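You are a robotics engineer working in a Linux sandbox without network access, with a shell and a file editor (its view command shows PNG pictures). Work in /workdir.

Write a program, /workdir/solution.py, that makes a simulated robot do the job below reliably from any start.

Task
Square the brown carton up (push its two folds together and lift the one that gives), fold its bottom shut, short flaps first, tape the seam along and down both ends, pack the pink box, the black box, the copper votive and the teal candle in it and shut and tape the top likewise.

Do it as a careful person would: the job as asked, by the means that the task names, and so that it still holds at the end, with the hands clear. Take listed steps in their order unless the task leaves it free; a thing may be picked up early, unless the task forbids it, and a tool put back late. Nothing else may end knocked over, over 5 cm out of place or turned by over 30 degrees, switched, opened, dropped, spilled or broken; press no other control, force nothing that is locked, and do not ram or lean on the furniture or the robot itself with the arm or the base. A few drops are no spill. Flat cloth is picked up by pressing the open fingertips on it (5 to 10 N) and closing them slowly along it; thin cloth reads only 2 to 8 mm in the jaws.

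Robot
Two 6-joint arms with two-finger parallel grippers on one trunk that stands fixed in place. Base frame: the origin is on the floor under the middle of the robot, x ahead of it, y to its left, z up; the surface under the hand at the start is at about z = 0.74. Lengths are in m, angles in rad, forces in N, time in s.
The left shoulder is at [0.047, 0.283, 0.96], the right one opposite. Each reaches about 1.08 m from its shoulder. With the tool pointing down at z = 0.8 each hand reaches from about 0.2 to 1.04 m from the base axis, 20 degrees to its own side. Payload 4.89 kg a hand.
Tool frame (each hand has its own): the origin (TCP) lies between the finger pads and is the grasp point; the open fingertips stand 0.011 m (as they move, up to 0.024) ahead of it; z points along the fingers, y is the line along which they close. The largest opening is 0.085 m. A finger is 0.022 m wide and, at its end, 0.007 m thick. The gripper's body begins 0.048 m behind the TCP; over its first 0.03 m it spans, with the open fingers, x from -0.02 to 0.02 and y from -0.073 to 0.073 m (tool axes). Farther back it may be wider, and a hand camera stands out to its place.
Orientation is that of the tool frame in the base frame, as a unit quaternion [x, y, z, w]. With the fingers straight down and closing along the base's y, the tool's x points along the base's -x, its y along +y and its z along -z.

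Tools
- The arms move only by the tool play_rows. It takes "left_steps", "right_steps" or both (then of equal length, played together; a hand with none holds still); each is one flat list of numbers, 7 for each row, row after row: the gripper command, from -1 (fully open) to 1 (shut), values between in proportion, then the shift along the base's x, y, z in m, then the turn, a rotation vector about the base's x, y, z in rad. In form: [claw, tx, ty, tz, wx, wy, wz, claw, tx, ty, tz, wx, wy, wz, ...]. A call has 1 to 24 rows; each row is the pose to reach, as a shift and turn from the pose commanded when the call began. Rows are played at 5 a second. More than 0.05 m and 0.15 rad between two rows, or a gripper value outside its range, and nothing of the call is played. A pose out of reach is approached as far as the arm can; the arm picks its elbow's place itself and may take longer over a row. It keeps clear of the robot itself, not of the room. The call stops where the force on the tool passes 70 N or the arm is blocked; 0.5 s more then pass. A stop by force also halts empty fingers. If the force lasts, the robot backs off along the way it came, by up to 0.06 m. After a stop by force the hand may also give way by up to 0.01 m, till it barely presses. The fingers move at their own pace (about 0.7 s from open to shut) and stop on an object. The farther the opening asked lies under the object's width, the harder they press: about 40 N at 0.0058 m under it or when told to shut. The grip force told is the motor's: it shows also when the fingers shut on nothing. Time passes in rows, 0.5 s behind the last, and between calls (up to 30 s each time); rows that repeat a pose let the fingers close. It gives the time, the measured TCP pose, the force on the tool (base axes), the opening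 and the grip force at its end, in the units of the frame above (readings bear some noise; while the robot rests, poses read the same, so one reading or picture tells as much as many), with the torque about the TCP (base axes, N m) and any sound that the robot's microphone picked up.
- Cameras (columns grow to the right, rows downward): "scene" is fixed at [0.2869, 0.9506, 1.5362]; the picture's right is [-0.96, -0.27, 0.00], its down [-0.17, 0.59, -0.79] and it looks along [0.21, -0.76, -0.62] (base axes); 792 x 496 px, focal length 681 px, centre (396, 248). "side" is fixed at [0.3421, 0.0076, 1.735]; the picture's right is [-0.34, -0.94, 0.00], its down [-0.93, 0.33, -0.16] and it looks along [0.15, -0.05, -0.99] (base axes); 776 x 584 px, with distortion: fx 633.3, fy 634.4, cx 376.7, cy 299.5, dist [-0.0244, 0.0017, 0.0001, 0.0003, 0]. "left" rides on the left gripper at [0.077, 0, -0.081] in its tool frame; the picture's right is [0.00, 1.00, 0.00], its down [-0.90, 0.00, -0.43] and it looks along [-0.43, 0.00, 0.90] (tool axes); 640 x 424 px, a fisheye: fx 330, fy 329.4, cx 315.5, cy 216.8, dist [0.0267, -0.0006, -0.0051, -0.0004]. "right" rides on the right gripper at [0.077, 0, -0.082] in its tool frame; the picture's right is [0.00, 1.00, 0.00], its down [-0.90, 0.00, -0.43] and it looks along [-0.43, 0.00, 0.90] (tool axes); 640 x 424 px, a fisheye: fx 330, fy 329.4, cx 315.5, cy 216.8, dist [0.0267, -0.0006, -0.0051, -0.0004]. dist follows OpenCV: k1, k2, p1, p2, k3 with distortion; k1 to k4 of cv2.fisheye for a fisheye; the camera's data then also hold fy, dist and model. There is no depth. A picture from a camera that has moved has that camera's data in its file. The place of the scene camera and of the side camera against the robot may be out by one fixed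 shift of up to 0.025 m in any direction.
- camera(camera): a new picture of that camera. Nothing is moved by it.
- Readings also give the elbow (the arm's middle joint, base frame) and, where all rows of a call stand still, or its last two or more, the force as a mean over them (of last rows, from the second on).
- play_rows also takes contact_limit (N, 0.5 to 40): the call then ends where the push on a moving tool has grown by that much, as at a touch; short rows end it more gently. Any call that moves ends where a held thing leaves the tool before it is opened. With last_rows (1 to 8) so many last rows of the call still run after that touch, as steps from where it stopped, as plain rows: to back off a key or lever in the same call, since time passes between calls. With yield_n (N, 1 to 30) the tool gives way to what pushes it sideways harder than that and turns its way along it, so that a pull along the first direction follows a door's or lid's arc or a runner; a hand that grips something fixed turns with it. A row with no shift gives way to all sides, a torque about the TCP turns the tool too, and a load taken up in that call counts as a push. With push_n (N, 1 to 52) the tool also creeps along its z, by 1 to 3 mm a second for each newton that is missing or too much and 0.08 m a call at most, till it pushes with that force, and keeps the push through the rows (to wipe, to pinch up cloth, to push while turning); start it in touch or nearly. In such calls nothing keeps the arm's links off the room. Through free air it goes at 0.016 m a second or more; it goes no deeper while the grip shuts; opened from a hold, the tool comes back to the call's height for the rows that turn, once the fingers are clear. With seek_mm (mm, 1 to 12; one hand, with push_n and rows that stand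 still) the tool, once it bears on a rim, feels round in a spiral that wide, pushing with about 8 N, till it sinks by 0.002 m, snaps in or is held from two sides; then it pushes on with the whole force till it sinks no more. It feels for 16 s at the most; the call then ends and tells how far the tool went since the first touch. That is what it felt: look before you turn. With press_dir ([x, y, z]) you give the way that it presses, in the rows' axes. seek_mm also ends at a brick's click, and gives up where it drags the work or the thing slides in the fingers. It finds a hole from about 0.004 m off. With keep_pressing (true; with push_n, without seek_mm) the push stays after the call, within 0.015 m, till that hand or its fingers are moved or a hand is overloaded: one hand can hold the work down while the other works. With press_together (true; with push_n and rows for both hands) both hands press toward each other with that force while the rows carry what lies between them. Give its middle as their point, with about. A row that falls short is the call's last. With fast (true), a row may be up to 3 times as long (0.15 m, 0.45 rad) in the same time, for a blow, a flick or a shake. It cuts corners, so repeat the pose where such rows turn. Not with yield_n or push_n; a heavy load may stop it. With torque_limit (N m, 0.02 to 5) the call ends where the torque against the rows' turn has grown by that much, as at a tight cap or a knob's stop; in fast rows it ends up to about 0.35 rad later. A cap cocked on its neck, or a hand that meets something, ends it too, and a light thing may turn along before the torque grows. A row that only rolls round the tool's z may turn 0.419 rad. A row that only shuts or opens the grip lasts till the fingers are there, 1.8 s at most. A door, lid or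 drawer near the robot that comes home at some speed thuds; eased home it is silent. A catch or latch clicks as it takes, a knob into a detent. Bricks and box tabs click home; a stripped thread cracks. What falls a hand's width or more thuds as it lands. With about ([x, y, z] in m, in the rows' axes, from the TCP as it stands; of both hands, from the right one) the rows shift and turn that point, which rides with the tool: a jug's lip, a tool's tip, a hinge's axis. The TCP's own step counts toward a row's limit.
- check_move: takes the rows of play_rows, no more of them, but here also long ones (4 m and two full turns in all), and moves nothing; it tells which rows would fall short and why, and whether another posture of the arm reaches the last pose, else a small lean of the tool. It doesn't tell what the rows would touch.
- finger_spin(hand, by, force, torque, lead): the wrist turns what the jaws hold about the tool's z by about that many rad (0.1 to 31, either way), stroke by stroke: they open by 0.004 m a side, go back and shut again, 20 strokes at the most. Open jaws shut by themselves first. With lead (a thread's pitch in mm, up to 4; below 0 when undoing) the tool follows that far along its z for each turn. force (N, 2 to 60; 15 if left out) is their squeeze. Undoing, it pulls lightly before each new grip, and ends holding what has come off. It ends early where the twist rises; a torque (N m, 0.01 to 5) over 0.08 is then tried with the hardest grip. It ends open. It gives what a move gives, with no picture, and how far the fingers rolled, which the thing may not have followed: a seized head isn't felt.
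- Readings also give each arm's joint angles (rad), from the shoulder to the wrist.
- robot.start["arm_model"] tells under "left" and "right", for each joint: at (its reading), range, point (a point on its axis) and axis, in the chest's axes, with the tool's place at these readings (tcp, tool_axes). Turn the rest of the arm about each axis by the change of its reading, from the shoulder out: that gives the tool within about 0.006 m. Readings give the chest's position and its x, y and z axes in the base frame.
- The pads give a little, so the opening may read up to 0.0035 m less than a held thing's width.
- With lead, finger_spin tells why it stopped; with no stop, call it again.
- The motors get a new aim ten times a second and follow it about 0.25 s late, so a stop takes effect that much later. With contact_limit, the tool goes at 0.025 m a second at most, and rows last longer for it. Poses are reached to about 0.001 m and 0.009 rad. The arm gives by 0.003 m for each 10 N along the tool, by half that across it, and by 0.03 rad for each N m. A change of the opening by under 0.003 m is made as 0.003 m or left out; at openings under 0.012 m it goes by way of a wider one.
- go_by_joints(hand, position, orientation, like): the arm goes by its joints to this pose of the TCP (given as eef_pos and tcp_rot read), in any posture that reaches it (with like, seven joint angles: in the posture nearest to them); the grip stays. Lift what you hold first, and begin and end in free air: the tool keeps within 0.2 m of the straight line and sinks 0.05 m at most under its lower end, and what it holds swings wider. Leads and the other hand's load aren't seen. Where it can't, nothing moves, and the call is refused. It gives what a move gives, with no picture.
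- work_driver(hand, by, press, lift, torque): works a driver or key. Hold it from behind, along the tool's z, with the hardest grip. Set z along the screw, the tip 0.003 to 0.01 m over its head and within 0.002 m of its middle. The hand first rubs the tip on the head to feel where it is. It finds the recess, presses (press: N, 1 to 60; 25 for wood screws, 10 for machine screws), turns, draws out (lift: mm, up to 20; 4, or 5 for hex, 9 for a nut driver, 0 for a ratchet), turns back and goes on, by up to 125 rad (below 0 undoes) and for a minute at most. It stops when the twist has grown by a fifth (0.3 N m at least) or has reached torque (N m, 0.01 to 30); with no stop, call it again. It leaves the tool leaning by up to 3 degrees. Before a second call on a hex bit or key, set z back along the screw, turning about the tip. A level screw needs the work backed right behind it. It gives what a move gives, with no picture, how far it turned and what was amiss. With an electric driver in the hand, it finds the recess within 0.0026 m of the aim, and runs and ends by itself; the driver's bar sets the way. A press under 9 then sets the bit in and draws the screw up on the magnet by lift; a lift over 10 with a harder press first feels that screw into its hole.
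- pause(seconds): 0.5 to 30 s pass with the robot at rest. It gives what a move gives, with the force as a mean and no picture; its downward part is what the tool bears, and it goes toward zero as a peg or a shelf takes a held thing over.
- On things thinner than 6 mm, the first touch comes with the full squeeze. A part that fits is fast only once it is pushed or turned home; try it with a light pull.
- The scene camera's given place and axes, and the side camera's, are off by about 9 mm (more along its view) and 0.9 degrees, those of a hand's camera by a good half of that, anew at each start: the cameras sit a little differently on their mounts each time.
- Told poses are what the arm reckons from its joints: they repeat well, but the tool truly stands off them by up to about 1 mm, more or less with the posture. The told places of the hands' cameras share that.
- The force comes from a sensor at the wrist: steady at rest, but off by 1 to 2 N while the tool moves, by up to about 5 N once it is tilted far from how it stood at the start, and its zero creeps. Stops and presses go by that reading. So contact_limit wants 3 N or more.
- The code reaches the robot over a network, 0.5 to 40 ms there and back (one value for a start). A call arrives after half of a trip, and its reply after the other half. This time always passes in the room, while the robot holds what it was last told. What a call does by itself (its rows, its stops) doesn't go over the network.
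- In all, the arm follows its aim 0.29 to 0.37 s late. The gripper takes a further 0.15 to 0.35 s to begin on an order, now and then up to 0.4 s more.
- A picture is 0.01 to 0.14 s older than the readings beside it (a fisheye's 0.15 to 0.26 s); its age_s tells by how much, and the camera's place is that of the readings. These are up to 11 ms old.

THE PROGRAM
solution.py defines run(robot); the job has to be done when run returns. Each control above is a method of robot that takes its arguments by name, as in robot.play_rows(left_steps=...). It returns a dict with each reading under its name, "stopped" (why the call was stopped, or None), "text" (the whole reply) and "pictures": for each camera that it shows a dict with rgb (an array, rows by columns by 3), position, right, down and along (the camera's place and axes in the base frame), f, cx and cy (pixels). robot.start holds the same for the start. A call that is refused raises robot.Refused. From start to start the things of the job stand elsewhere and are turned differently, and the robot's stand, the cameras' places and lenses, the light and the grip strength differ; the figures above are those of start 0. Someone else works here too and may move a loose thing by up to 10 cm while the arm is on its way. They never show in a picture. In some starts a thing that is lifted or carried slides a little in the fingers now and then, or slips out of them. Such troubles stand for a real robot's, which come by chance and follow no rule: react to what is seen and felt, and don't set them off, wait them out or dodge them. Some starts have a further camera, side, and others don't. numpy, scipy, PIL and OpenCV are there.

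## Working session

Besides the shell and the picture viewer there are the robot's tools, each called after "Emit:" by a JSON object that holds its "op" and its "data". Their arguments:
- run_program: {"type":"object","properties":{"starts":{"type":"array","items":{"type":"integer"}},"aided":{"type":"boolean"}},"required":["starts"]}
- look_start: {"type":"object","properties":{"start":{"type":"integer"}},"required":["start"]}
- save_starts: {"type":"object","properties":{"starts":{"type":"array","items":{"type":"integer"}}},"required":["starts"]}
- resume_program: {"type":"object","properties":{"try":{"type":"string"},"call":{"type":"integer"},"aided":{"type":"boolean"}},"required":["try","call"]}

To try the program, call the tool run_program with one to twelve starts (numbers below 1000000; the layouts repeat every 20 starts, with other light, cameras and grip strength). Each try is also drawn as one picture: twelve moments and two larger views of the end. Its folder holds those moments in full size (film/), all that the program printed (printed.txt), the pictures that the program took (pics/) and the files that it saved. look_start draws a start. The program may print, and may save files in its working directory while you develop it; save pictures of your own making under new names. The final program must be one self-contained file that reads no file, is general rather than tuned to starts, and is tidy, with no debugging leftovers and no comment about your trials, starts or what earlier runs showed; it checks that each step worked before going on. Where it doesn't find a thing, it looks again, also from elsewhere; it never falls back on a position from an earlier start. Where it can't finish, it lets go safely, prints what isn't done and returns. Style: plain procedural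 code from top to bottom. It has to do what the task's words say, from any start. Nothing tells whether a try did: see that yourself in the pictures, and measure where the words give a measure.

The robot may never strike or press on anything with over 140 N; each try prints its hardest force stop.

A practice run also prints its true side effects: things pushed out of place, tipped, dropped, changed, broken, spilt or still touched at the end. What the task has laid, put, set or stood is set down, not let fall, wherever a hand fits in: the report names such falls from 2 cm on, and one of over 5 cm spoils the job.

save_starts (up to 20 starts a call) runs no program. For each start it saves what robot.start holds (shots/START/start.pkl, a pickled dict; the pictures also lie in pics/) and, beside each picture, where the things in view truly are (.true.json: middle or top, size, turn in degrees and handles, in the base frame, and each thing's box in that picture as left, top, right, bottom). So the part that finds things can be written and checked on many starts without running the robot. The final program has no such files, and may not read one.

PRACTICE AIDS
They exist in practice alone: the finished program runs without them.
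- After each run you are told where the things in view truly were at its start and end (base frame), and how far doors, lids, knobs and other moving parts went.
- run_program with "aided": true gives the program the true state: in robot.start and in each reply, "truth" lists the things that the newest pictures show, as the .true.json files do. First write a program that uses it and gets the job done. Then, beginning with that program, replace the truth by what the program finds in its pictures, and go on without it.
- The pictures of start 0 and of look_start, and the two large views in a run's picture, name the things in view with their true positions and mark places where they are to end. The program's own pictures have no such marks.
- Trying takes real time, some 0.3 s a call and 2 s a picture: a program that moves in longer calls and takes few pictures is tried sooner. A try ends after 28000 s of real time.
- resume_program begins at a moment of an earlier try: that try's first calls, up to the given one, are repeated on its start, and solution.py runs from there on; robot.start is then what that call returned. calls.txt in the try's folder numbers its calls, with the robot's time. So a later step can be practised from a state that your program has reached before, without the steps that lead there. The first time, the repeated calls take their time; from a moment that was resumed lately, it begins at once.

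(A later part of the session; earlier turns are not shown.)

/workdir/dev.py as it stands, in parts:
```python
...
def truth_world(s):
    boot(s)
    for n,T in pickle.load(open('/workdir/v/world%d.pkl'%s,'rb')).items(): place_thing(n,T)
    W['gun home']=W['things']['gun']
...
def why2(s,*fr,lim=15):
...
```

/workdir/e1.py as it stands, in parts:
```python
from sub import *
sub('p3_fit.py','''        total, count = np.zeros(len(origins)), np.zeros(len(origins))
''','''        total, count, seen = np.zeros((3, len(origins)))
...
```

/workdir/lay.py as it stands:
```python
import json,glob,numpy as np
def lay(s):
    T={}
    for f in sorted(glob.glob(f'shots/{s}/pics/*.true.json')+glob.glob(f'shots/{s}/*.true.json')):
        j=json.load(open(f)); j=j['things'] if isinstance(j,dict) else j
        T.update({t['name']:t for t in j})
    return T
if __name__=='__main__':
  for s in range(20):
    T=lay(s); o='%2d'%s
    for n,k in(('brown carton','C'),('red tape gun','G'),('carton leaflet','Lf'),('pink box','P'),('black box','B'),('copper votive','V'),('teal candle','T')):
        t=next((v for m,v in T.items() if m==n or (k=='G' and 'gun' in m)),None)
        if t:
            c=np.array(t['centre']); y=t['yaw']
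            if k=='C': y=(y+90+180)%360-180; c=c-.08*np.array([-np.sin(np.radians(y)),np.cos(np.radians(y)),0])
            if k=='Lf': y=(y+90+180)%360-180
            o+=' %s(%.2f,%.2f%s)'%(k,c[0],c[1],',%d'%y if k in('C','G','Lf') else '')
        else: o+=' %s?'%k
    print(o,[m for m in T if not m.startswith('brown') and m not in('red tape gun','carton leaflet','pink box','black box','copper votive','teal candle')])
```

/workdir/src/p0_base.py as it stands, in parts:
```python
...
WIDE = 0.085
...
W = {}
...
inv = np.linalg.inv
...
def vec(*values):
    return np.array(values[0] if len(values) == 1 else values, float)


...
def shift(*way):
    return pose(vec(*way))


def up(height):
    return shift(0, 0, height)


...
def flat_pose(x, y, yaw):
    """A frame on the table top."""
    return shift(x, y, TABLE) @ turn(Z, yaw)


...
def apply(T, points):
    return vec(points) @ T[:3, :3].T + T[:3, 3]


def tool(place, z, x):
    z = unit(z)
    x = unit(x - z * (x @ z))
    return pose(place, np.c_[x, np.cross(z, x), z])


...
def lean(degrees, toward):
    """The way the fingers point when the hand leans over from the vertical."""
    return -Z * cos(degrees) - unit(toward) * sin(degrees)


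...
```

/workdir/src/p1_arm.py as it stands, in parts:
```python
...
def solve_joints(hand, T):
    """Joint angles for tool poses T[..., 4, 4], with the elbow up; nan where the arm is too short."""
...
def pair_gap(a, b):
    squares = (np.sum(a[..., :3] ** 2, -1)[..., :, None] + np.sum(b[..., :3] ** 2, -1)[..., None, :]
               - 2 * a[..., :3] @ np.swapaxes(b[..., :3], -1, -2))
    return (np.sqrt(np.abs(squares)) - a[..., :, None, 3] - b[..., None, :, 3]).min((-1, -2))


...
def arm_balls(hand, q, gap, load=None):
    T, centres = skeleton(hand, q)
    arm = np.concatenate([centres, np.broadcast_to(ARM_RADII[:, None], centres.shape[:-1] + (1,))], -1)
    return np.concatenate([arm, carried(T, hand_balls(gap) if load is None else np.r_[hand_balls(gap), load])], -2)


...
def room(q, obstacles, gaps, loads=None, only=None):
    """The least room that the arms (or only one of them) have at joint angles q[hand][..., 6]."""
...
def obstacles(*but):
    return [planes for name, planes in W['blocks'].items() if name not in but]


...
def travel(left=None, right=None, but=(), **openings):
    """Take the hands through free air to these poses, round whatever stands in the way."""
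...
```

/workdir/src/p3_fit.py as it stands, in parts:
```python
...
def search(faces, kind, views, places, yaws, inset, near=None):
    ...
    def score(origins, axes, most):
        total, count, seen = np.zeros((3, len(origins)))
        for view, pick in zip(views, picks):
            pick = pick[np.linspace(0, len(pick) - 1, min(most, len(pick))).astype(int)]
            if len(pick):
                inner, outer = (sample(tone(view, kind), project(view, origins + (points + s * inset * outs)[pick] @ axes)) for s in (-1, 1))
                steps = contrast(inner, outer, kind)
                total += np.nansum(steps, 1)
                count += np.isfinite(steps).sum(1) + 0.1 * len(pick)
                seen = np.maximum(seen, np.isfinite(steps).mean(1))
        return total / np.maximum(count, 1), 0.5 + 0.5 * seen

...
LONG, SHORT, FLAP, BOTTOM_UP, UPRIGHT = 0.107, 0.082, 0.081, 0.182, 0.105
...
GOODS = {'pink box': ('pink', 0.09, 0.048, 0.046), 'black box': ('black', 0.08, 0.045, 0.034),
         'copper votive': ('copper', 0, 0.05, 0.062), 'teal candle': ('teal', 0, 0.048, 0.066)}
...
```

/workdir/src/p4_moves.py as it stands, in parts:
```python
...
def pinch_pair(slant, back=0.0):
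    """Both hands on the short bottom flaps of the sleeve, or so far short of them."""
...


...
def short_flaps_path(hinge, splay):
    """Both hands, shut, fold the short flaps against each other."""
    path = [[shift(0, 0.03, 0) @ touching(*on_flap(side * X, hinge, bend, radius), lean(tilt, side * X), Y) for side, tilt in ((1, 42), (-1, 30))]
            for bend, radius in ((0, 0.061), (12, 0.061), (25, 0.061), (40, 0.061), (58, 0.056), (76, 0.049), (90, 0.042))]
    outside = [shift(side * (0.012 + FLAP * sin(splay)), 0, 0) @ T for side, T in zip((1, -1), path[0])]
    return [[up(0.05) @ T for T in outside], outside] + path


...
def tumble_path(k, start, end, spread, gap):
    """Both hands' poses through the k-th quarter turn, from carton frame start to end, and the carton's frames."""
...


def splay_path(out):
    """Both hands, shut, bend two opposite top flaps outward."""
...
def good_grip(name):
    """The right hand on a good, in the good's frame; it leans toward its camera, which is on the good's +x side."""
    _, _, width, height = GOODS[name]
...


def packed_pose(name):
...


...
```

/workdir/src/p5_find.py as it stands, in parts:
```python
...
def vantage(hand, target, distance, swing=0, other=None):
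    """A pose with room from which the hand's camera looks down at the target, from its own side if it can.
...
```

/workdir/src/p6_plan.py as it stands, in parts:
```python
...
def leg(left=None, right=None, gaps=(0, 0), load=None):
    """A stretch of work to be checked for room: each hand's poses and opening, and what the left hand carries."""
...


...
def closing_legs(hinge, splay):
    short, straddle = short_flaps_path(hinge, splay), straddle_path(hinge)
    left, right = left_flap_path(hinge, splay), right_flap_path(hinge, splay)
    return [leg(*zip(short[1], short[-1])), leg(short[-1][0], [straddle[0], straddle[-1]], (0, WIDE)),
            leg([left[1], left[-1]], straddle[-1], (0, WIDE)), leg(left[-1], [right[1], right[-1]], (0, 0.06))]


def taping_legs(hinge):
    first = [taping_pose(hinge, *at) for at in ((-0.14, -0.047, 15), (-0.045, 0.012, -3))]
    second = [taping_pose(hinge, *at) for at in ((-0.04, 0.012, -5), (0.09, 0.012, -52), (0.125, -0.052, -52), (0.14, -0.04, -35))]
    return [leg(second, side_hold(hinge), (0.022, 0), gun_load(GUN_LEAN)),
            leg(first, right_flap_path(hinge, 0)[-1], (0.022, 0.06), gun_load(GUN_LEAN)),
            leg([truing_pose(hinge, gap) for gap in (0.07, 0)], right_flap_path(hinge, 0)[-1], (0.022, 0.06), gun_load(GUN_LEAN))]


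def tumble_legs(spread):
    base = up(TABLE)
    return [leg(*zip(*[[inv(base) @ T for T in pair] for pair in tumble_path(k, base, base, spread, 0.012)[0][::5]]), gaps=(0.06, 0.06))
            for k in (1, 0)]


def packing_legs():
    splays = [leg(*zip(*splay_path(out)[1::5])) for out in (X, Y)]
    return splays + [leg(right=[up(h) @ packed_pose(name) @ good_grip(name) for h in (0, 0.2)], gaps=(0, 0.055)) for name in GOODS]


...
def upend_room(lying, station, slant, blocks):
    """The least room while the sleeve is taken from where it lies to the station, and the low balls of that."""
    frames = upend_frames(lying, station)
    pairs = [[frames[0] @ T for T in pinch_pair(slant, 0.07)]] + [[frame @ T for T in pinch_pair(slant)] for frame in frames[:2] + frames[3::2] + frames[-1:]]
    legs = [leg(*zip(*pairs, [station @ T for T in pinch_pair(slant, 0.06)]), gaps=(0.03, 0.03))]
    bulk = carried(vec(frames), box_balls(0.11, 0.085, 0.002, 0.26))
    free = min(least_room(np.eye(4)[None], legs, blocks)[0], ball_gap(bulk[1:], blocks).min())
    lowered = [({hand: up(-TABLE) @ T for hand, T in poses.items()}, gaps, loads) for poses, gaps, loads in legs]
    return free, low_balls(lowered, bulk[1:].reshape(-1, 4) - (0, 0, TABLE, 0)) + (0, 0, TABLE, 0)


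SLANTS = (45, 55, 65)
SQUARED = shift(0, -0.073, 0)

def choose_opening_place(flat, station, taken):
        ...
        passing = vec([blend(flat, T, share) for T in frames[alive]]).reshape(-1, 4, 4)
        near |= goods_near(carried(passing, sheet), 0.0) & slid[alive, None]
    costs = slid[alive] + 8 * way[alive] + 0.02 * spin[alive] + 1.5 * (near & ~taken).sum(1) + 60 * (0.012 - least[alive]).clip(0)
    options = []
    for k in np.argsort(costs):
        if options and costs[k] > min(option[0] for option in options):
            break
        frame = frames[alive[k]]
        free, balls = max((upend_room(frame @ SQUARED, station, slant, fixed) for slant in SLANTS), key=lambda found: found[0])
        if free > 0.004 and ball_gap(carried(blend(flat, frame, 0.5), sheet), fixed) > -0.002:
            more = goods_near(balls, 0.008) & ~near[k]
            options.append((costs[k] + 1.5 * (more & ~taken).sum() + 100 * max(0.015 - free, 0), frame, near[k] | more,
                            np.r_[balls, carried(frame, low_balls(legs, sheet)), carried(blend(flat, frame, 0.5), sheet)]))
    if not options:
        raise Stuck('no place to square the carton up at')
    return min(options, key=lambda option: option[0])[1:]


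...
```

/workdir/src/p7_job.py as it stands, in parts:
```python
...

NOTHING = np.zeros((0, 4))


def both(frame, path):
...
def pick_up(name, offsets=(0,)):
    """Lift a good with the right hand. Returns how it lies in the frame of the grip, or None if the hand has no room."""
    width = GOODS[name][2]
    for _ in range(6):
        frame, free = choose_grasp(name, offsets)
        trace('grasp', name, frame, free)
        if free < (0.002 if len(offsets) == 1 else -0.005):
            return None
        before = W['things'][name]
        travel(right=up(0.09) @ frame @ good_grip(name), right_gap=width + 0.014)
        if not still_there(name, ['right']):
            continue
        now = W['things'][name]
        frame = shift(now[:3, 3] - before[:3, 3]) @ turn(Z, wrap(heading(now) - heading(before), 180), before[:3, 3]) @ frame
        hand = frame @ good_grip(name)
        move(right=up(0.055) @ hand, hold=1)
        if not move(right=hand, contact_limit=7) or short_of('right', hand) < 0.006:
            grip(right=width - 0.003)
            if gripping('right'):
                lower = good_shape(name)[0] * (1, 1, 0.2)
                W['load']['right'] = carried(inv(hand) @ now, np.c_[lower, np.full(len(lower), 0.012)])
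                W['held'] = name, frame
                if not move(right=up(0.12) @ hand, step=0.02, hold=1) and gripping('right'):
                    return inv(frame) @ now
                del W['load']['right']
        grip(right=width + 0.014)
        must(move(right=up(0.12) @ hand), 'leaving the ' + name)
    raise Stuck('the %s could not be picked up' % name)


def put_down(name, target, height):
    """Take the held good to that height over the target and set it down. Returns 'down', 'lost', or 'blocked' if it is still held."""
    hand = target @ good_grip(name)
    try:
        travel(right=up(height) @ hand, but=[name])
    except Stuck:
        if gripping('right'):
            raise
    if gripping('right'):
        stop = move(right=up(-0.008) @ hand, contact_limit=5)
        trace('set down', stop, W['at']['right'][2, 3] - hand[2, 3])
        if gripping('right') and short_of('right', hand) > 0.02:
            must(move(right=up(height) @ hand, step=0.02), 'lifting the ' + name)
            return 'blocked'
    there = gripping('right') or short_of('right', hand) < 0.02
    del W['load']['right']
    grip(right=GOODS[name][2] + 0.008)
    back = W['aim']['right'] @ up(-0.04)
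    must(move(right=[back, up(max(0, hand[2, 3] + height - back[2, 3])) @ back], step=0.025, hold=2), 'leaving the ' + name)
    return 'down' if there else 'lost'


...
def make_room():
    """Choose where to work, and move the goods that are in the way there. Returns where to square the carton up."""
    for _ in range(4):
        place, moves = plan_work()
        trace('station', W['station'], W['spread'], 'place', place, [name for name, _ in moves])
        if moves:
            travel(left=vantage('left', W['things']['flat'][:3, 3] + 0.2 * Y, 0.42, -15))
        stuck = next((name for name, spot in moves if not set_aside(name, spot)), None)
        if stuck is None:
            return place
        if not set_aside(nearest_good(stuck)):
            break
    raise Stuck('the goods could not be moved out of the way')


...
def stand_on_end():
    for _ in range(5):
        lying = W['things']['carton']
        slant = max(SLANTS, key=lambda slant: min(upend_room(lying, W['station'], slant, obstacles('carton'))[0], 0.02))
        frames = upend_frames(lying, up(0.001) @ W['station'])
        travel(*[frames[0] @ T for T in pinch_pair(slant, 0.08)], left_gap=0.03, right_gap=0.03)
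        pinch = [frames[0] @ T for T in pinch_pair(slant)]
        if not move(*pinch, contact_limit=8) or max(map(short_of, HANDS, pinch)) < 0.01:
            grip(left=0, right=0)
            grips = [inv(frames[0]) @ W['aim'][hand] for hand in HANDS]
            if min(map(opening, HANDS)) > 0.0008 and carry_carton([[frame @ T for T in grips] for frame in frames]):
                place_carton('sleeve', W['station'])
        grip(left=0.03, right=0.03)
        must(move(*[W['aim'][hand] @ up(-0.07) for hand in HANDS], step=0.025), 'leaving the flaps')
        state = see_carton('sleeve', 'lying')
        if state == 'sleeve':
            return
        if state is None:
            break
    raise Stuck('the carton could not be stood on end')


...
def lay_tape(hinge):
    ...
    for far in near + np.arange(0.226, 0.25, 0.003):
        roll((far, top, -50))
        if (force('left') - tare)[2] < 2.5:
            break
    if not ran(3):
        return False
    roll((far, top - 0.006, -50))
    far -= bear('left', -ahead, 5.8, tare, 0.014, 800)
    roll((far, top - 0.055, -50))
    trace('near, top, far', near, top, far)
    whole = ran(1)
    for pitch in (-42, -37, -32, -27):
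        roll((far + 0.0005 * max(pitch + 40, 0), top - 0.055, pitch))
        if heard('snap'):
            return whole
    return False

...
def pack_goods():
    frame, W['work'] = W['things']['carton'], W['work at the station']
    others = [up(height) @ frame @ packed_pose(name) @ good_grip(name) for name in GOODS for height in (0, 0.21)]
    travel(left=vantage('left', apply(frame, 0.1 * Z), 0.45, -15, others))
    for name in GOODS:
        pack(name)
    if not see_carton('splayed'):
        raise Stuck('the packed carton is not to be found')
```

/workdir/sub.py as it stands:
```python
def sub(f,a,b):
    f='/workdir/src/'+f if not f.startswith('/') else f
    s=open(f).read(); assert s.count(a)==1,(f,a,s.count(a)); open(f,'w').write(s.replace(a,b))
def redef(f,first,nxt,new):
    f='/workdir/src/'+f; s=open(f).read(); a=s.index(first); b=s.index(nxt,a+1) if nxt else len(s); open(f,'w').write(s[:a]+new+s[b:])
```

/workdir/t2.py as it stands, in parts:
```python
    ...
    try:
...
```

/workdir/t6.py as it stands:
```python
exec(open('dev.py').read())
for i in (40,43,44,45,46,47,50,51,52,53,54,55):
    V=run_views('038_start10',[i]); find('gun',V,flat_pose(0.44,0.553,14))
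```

View /workdir/v/a.png

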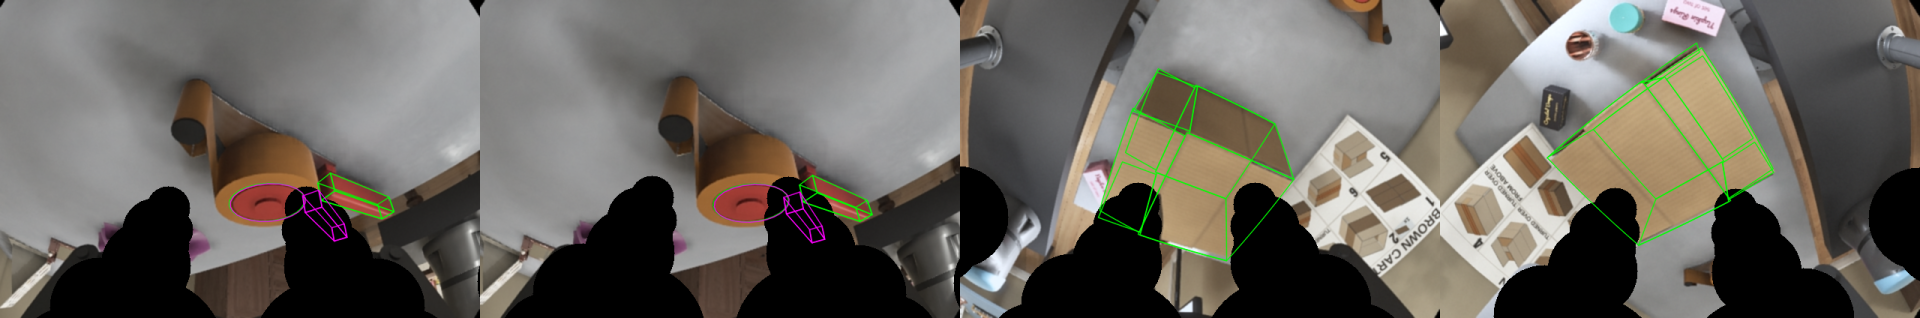

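```bash
cd /workdir && cat > e2.py <<'E'
from sub import *
sub('p3_fit.py','0.5 + 0.5 * seen','0.2 + 0.8 * seen')
# upending
sub('p6_plan.py','SQUARED = shift(0, -0.073, 0)','SQUARED = shift(0, -0.095, 0)')
sub('p6_plan.py','for T in pinch_pair(slant, 0.07)]] +','for T in pinch_pair(slant, 0.065)]] +')
sub('p7_job.py','pinch_pair(slant, 0.08)','pinch_pair(slant, 0.065)')
sub('p6_plan.py','''        free, balls = max((upend_room(frame @ SQUARED, station, slant, fixed) for slant in SLANTS), key=lambda found: found[0])
        if free > 0.004 and''','''        free, balls = min((best_upending(frame @ SQUARED @ shift(0, aside, 0), station, fixed)[:2] for aside in (-0.025, 0.015)), key=lambda found: found[0])
        if free > 0.002 and''')
sub('p6_plan.py','''SLANTS = (45, 55, 65)
''','''def best_upending(lying, station, blocks):
    """That room and those balls for the best slant of the hands, and the slant."""
    return max(((*upend_room(lying, station, slant, blocks), slant) for slant in (45, 55, 65)), key=lambda found: min(found[0], 0.02))


''')
sub('p7_job.py','''max(SLANTS, key=lambda slant: min(upend_room(lying, W['station'], slant, obstacles('carton'))[0], 0.02))''','''best_upending(lying, W['station'], obstacles('carton'))[2]''')
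# hover poses
sub('p6_plan.py','''leg(*zip(short[1], short[-1])), leg''','''leg(*zip(*short[:2], short[-1])), leg''')
sub('p6_plan.py','''leg([left[1], left[-1]], straddle[-1], (0, WIDE)), leg(left[-1], [right[1], right[-1]], (0, 0.06))]''','''leg(left[:2] + left[-1:], straddle[-1], (0, WIDE)), leg(left[-1], right[:2] + right[-1:], (0, 0.06))]''')
sub('p6_plan.py','''((-0.14, -0.047, 15), (-0.045, 0.012, -3))''','''((-0.145, 0.01, 15), (-0.14, -0.047, 15), (-0.045, 0.012, -3))''')
sub('p6_plan.py','''(0.125, -0.052, -52), (0.14, -0.04, -35))''','''(0.125, -0.04, -52), (0.14, -0.03, -35))''')
sub('p6_plan.py','''leg(*zip(*splay_path(out)[1::5]))''','''leg(*zip(*splay_path(out)[::6]))''')
sub('p6_plan.py','''    return [leg(*zip(*[[inv(base) @ T for T in pair] for pair in tumble_path(k, base, base, spread, 0.012)[0][::5]]), gaps=(0.06, 0.06))
            for k in (1, 0)]''','''    paths = [inv(base) @ tumble_path(k, base, base, spread, 0.012)[0][::5] for k in (1, 0)]
    return [leg(*zip(up(0.06) @ path[0], *path), gaps=(0.06, 0.06)) for path in paths]''')
# far tab
s=open('src/p7_job.py').read().replace('top - 0.055','top - 0.043'); open('src/p7_job.py','w').write(s)
# left hand aside
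sub('p7_job.py','''NOTHING = np.zeros((0, 4))
''','''NOTHING = np.zeros((0, 4))
AWAY = tool((0.36, 0.52, 1.22), -Z, -X)
''')
sub('p7_job.py','travel(right=up(0.09) @ frame','travel(left=AWAY, right=up(0.09) @ frame')
sub('p7_job.py','travel(right=up(height) @ hand, but','travel(left=AWAY, right=up(height) @ hand, but')
sub('p7_job.py','''        if moves:
            travel(left=vantage('left', W['things']['flat'][:3, 3] + 0.2 * Y, 0.42, -15))
''','')
sub('p7_job.py','''    frame, W['work'] = W['things']['carton'], W['work at the station']
    others = [up(height) @ frame @ packed_pose(name) @ good_grip(name) for name in GOODS for height in (0, 0.21)]
    travel(left=vantage('left', apply(frame, 0.1 * Z), 0.45, -15, others))
''','''    W['work'] = W['work at the station']
''')
E
python3 e2.py; python3 t6.py; ./par t2.py; cat > t7.py <<'E'
exec(open('dev.py').read())
truth_world(0)
ql=solve_joints('left',AWAY); print(ql); bl=arm_balls('left',ql,.06)
for y in (.15,.25,.3,.35):
    o=[]
    for x in (.35,.45,.55,.65,.75):
        P=vec([up(h)@flat_pose(x,y,a)@good_grip('teal candle') for h in (0,.2) for a in range(0,360,45)])
        o.append(np.nanmin(pair_gap(arm_balls('right',solve_joints('right',P),.06),bl)))
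    print(y,np.round(o,3))
for s in range(20):
    truth_world(s); print(s,round(float(room({'left':ql},obstacles(),{'left':.085})),3),end='; ')
E
python3 t7.py
```

```text
    gun [ 0.439  0.553 13.827] 0.858 0.843
    gun [ 0.44   0.553 14.022] 0.83 0.841
    gun [ 0.44   0.552 13.879] 0.704 0.738
    gun [ 0.437  0.552 12.821] 0.611 0.753
    gun [ 0.44   0.553 13.985] 0.833 0.856
    gun [ 0.44   0.553 14.038] 0.832 0.865
    gun [ 0.443  0.555 14.046] 0.816 0.843
    gun [ 0.443  0.553 14.004] 0.719 0.754
    gun [ 0.44   0.555 12.879] 0.697 0.703
    gun [ 0.444  0.553 14.517] 0.647 0.625
    gun [ 0.44   0.553 13.022] 0.626 0.72
    gun [ 0.443  0.554 14.185] 0.665 0.879
0 st#0 (0.500 0.060 16) 21 | slide (0.000 0.000 0) copp[24](0.690 -0.170 0) then 22 21 40 40 4.3s
1 st#0 (0.500 0.060 16) 23 | slide (0.000 0.000 0) teal[40](0.420 -0.140 -60) pink[38](0.555 -0.125 -30) then 27 35 23 16 5.8s
2 st#0 (0.480 0.040 16) 23 | slide (0.000 0.000 -0) pink[16](0.390 -0.170 -150) blac[-3](0.630 -0.110 -30) then 24 22 18 19 6.2s
3 no place to work at 0.7s
4 st#0 (0.440 0.000 16) 20 | slide (0.000 0.000 -32) then 17 33 32 16 3.7s
5 st#0 (0.460 -0.020 8) 23 | slide (-0.000 -0.020 8) teal[40](0.675 -0.170 0) pink[26](0.735 -0.095 0) copp[20](0.840 -0.125 150) blac[7](0.585 -0.185 -30) then 16 19 19 39 8.9s
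6 st#0 (0.420 -0.020 8) 22 | slide (-0.014 0.042 -0) pink[40](0.300 0.295 0) teal[30](0.600 -0.170 0) copp[24](0.705 -0.050 0) then 26 9 20 12 6.9s
7 st#0 (0.500 0.060 16) 23 | slide (0.000 0.000 0) copp[26](0.360 -0.125 180) teal[16](0.615 -0.230 30) then 30 35 40 40 6.6s
8 st#0 (0.420 -0.020 8) 22 | slide (-0.000 0.000 0) pink[12](0.435 -0.215 -90) then 12 35 13 39 4.2s
9 st#0 (0.460 -0.060 8) 20 | slide (-0.030 -0.026 -0) copp[40](0.555 0.175 0) teal[40](0.600 0.250 150) pink[29](0.450 -0.260 -120) blac[35](0.255 -0.095 -150) then 30 18 15 40 9.1s
10 st#0 (0.420 0.000 8) 15 | slide (0.001 -0.020 24) teal[34](0.600 -0.125 0) copp[17](0.690 -0.125 120) pink[11](0.765 -0.035 120) then 18 14 30 24 8.0s
11 st#0 (0.420 0.000 8) 16 | slide (0.072 -0.053 8) teal[40](0.600 -0.125 0) pink[32](0.645 -0.020 60) blac[35](0.615 0.115 60) then 19 22 22 24 8.6s
12 st#0 (0.500 0.040 16) 23 | slide (0.000 0.000 0) copp[25](0.705 -0.080 0) teal[18](0.780 -0.110 120) pink[7](0.750 0.145 -120) then 22 20 16 40 9.0s
13 st#0 (0.460 -0.020 8) 23 | slide (0.042 -0.014 8) teal[40](0.675 -0.110 0) copp[25](0.300 -0.230 0) blac[18](0.465 -0.215 -90) pink[28](0.585 -0.230 30) then 40 24 13 14 10.1s
14 st#0 (0.500 0.000 8) 14 | slide (0.000 -0.000 -0) copp[40](0.300 -0.065 150) teal[30](0.345 -0.155 -150) blac[10](0.450 -0.200 -90) then 34 21 17 26 7.2s
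15 st#0 (0.480 0.040 16) 23 | slide (0.080 -0.019 -0) pink[40](0.585 -0.155 -30) then 11 12 15 36 4.8s
16 st#0 (0.420 -0.020 16) 11 | slide (0.060 -0.002 -8) pink[7](0.315 -0.275 -30) then 24 14 13 31 4.1s
17 st#0 (0.480 0.020 16) 23 | slide (0.000 0.000 -0) copp[37](0.375 -0.170 -150) pink[10](0.615 -0.170 0) then 31 35 16 27 6.1s
18 st#0 (0.480 0.000 8) 23 | slide (0.026 0.011 -0) pink[31](0.480 -0.200 -90) then 15 35 30 39 4.1s
19 st#0 (0.440 0.040 16) 9 | slide (0.024 -0.014 16) copp[24](0.465 -0.185 0) teal[30](0.540 -0.155 0) blac[13](0.255 -0.110 180) then 32 26 31 29 7.4s
[-0.7598 -0.4549  1.714   1.2591  1.5708 -0.7598]
0.15 [0.066 0.133 0.151 0.176 0.218]
0.25 [0.028 0.107 0.13  0.161 0.218]
0.3 [0.012 0.085 0.119 0.154   nan]
0.35 [0.004 0.066 0.115   nan   nan]
0 0.072; 1 0.072; 2 0.072; 3 0.072; 4 0.072; 5 0.072; 6 0.072; 7 0.072; 8 0.072; 9 0.072; 10 0.072; 11 0.072; 12 0.072; 13 0.072; 14 0.072; 15 0.072; 16 0.072; 17 0.072; 18 0.072; 19 0.072; /workdir/t7.py:8: RuntimeWarning: All-NaN slice encountered
  o.append(np.nanmin(pair_gap(arm_balls('right',solve_joints('right',P),.06),bl)))
```

```bash
cd /workdir && python3 - <<'E'
from sub import *
sub('p7_job.py','(0.36, 0.52, 1.22)','(0.42, 0.6, 1.2)')
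E
python3 t7.py 2>&1 | head -n 6 | cut -c1-300; cat > t9.py <<'E'
exec(open('dev.py').read())
why2(3,(0.56,0,16),(0.54,0,16),(0.54,-.02,16),(0.54,-0.02,8),(0.52,-0.02,8),(0.52,-0.04,8),lim=20)
F=flat_pose(.56,0,16)
for hinge,sp in ((UPRIGHT,25),(BOTTOM_UP,0)):
  P=short_flaps_path(hinge,sp)
  for h in (0,.02,.03,.05): print(hinge,h,np.degrees(solve_joints('left',F@up(h)@P[1][0])).round())
E
python3 t9.py
```

```text
/workdir/t7.py:8: RuntimeWarning: All-NaN slice encountered
  o.append(np.nanmin(pair_gap(arm_balls('right',solve_joints('right',P),.06),bl)))
[-0.8034 -0.2524  1.6424  1.3901  1.5708 -0.8034]
0.15 [0.063 0.144 0.184 0.203 0.231]
0.25 [0.024 0.108 0.155 0.176 0.226]
0.3 [0.009 0.091 0.143 0.169   nan]
  (0.56, 0, 16) table 0.023 tU2 be=17 | tB1 pair=5 | cU0 lj1=-1000 | cB1 lj1=-1000
  (0.54, 0, 16) table 0.009 tB1 pair=14
  (0.54, -0.02, 16) table 0.011 tU2 lj4=18 | tB2 lj4=18 | tB1 pair=12 | cU0 lj2=4 | cB1 lj2=-7
  (0.54, -0.02, 8) table 0.010 cU0 lj1=-1000 | cB1 lj1=-1000 | t45b be=14
  (0.52, -0.02, 8) table -0.004 cU0 lj1=-1000 | cB1 lj1=-1000 | t45b be=7
  (0.52, -0.04, 8) table -0.018 cU0 lj1=-1000 | cB1 lj1=-1000 | t45b be=-7 | t45a be=19
0.105 0 [ 11.  67.  18.  46.  72. -69.]
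0.105 0.02 [ 11.  68.  12.  42.  72. -69.]
0.105 0.03 [ 11.  70.   8.  39.  72. -69.]
0.105 0.05 [ 11.  nan  nan  nan  72. -69.]
0.182 0 [ 12.  60.  21.  42.  72. -68.]
0.182 0.02 [ 12.  61.  15.  37.  72. -68.]
0.182 0.03 [ 12.  63.  10.  34.  72. -68.]
0.182 0.05 [ 12.  nan  nan  nan  72. -68.]
```

```bash
cd /workdir && python3 - <<'E'
from sub import *
sub('p4_moves.py','''lean(tilt, side * X), Y) for side, tilt in ((1, 42), (-1, 30))]
''','''lean(tilt, side * X), Y)
             for side, tilt in ((1, min(30 + 0.3 * bend, 42)), (-1, 30))]
''')
sub('p7_job.py','(0.42, 0.6, 1.2)','(0.5, 0.55, 1.22)')
E
python3 t7.py 2>/dev/null | cut -c1-300;  ./par t2.py | cut -c1-150
```

```text
[-0.584  -0.1064  1.4732  1.3668  1.5708 -0.584 ]
0.15 [0.072 0.158 0.207 0.217 0.24 ]
0.25 [0.034 0.119 0.145 0.184 0.227]
0.3 [0.025 0.098 0.138 0.175   nan]
0.35 [0.007 0.087 0.124   nan   nan]
0 0.072; 1 0.072; 2 0.072; 3 0.072; 4 0.072; 5 0.072; 6 0.072; 7 0.072; 8 0.072; 9 0.072; 10 0.072; 11 0.072; 12 0.072; 13 0.072; 14 0.072; 15 0.072; 16 0.072; 17 0.072; 18 0.072; 19 0.072; 
0 st#0 (0.520 0.000 8) 23 | slide (0.000 0.000 0) copp[24](0.705 -0.170 0) then 22 25 28 40 4.5s
1 st#0 (0.500 0.020 8) 23 | slide (0.000 0.000 0) teal[40](0.435 -0.170 -120) pink[38](0.765 -0.170 30) blac[11](0.645 -0.155 -120) then 32 33 23 15 7
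2 st#0 (0.480 0.040 16) 23 | slide (0.000 0.000 -0) pink[16](0.390 -0.170 -150) blac[-3](0.630 -0.110 -30) then 24 22 18 19 6.6s
3 st#0 (0.540 -0.020 8) 14 | slide (-0.000 0.000 -0) teal[40](0.600 -0.230 180) copp[26](0.720 -0.185 30) blac[18](0.750 -0.380 -30) then -7/1 6 12 17
4 st#0 (0.440 0.000 16) 20 | slide (0.000 0.000 -32) then 17 33 32 16 3.5s
5 st#0 (0.500 0.020 8) 23 | slide (-0.000 -0.020 8) pink[31](0.660 -0.140 -90) copp[20](0.495 -0.170 -120) blac[7](0.765 -0.110 90) then 26 21 12 33 7
6 st#0 (0.420 -0.020 8) 22 | slide (-0.014 0.042 -0) pink[40](0.300 0.295 0) teal[30](0.600 -0.170 0) copp[24](0.705 -0.050 0) then 26 9 20 12 6.9s
7 st#0 (0.500 0.060 16) 23 | slide (0.000 0.000 0) copp[26](0.360 -0.125 180) teal[16](0.615 -0.230 30) then 30 35 40 40 6.4s
8 st#0 (0.440 -0.020 8) 23 | slide (-0.000 0.000 0) pink[12](0.435 -0.215 -90) then 12 34 13 24 4.0s
9 st#0 (0.460 -0.060 8) 20 | slide (-0.030 -0.026 -0) copp[40](0.555 0.175 0) teal[40](0.600 0.250 150) pink[29](0.450 -0.260 -120) blac[35](0.255 -0.
10 st#0 (0.420 0.000 8) 15 | slide (0.001 -0.020 24) teal[34](0.600 -0.125 0) copp[17](0.690 -0.125 120) pink[11](0.765 -0.035 120) then 18 14 30 24 8
11 st#0 (0.420 0.000 8) 16 | slide (0.072 -0.053 8) teal[40](0.600 -0.125 0) pink[32](0.645 -0.020 60) blac[35](0.615 0.115 60) then 19 22 22 24 9.0s
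12 st#0 (0.520 0.020 8) 23 | slide (0.000 0.000 0) copp[25](0.705 -0.095 0) teal[18](0.780 -0.125 120) pink[7](0.750 0.145 -120) then 22 35 17 40 8.9s
13 st#0 (0.460 -0.020 8) 23 | slide (0.042 -0.014 8) teal[40](0.675 -0.110 0) copp[25](0.300 -0.230 0) blac[18](0.465 -0.215 -90) pink[28](0.585 -0.23
14 st#0 (0.540 0.040 8) 18 | slide (0.000 -0.000 -0) teal[30](0.390 -0.125 -150) blac[10](0.435 -0.200 0) then 34 10 17 31 5.6s
15 st#0 (0.480 0.040 16) 23 | slide (0.080 -0.019 -0) pink[40](0.585 -0.155 -30) then 11 12 15 36 4.7s
16 st#0 (0.420 -0.020 16) 11 | slide (0.060 -0.002 -8) pink[7](0.315 -0.275 -30) then 24 14 13 31 3.9s
17 st#0 (0.480 0.020 16) 23 | slide (0.000 0.000 -0) copp[37](0.375 -0.170 -150) pink[10](0.615 -0.170 0) then 31 35 16 27 6.2s
18 st#0 (0.480 0.000 8) 23 | slide (0.026 0.011 -0) pink[31](0.480 -0.200 -90) then 15 35 30 39 4.1s
19 st#0 (0.440 0.040 16) 9 | slide (0.024 -0.014 16) copp[24](0.465 -0.185 0) teal[30](0.540 -0.155 0) blac[13](0.255 -0.110 180) then 32 26 31 29 7.5
```

```bash
cd /workdir && ./mk 9
```

```text
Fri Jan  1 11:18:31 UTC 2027
```

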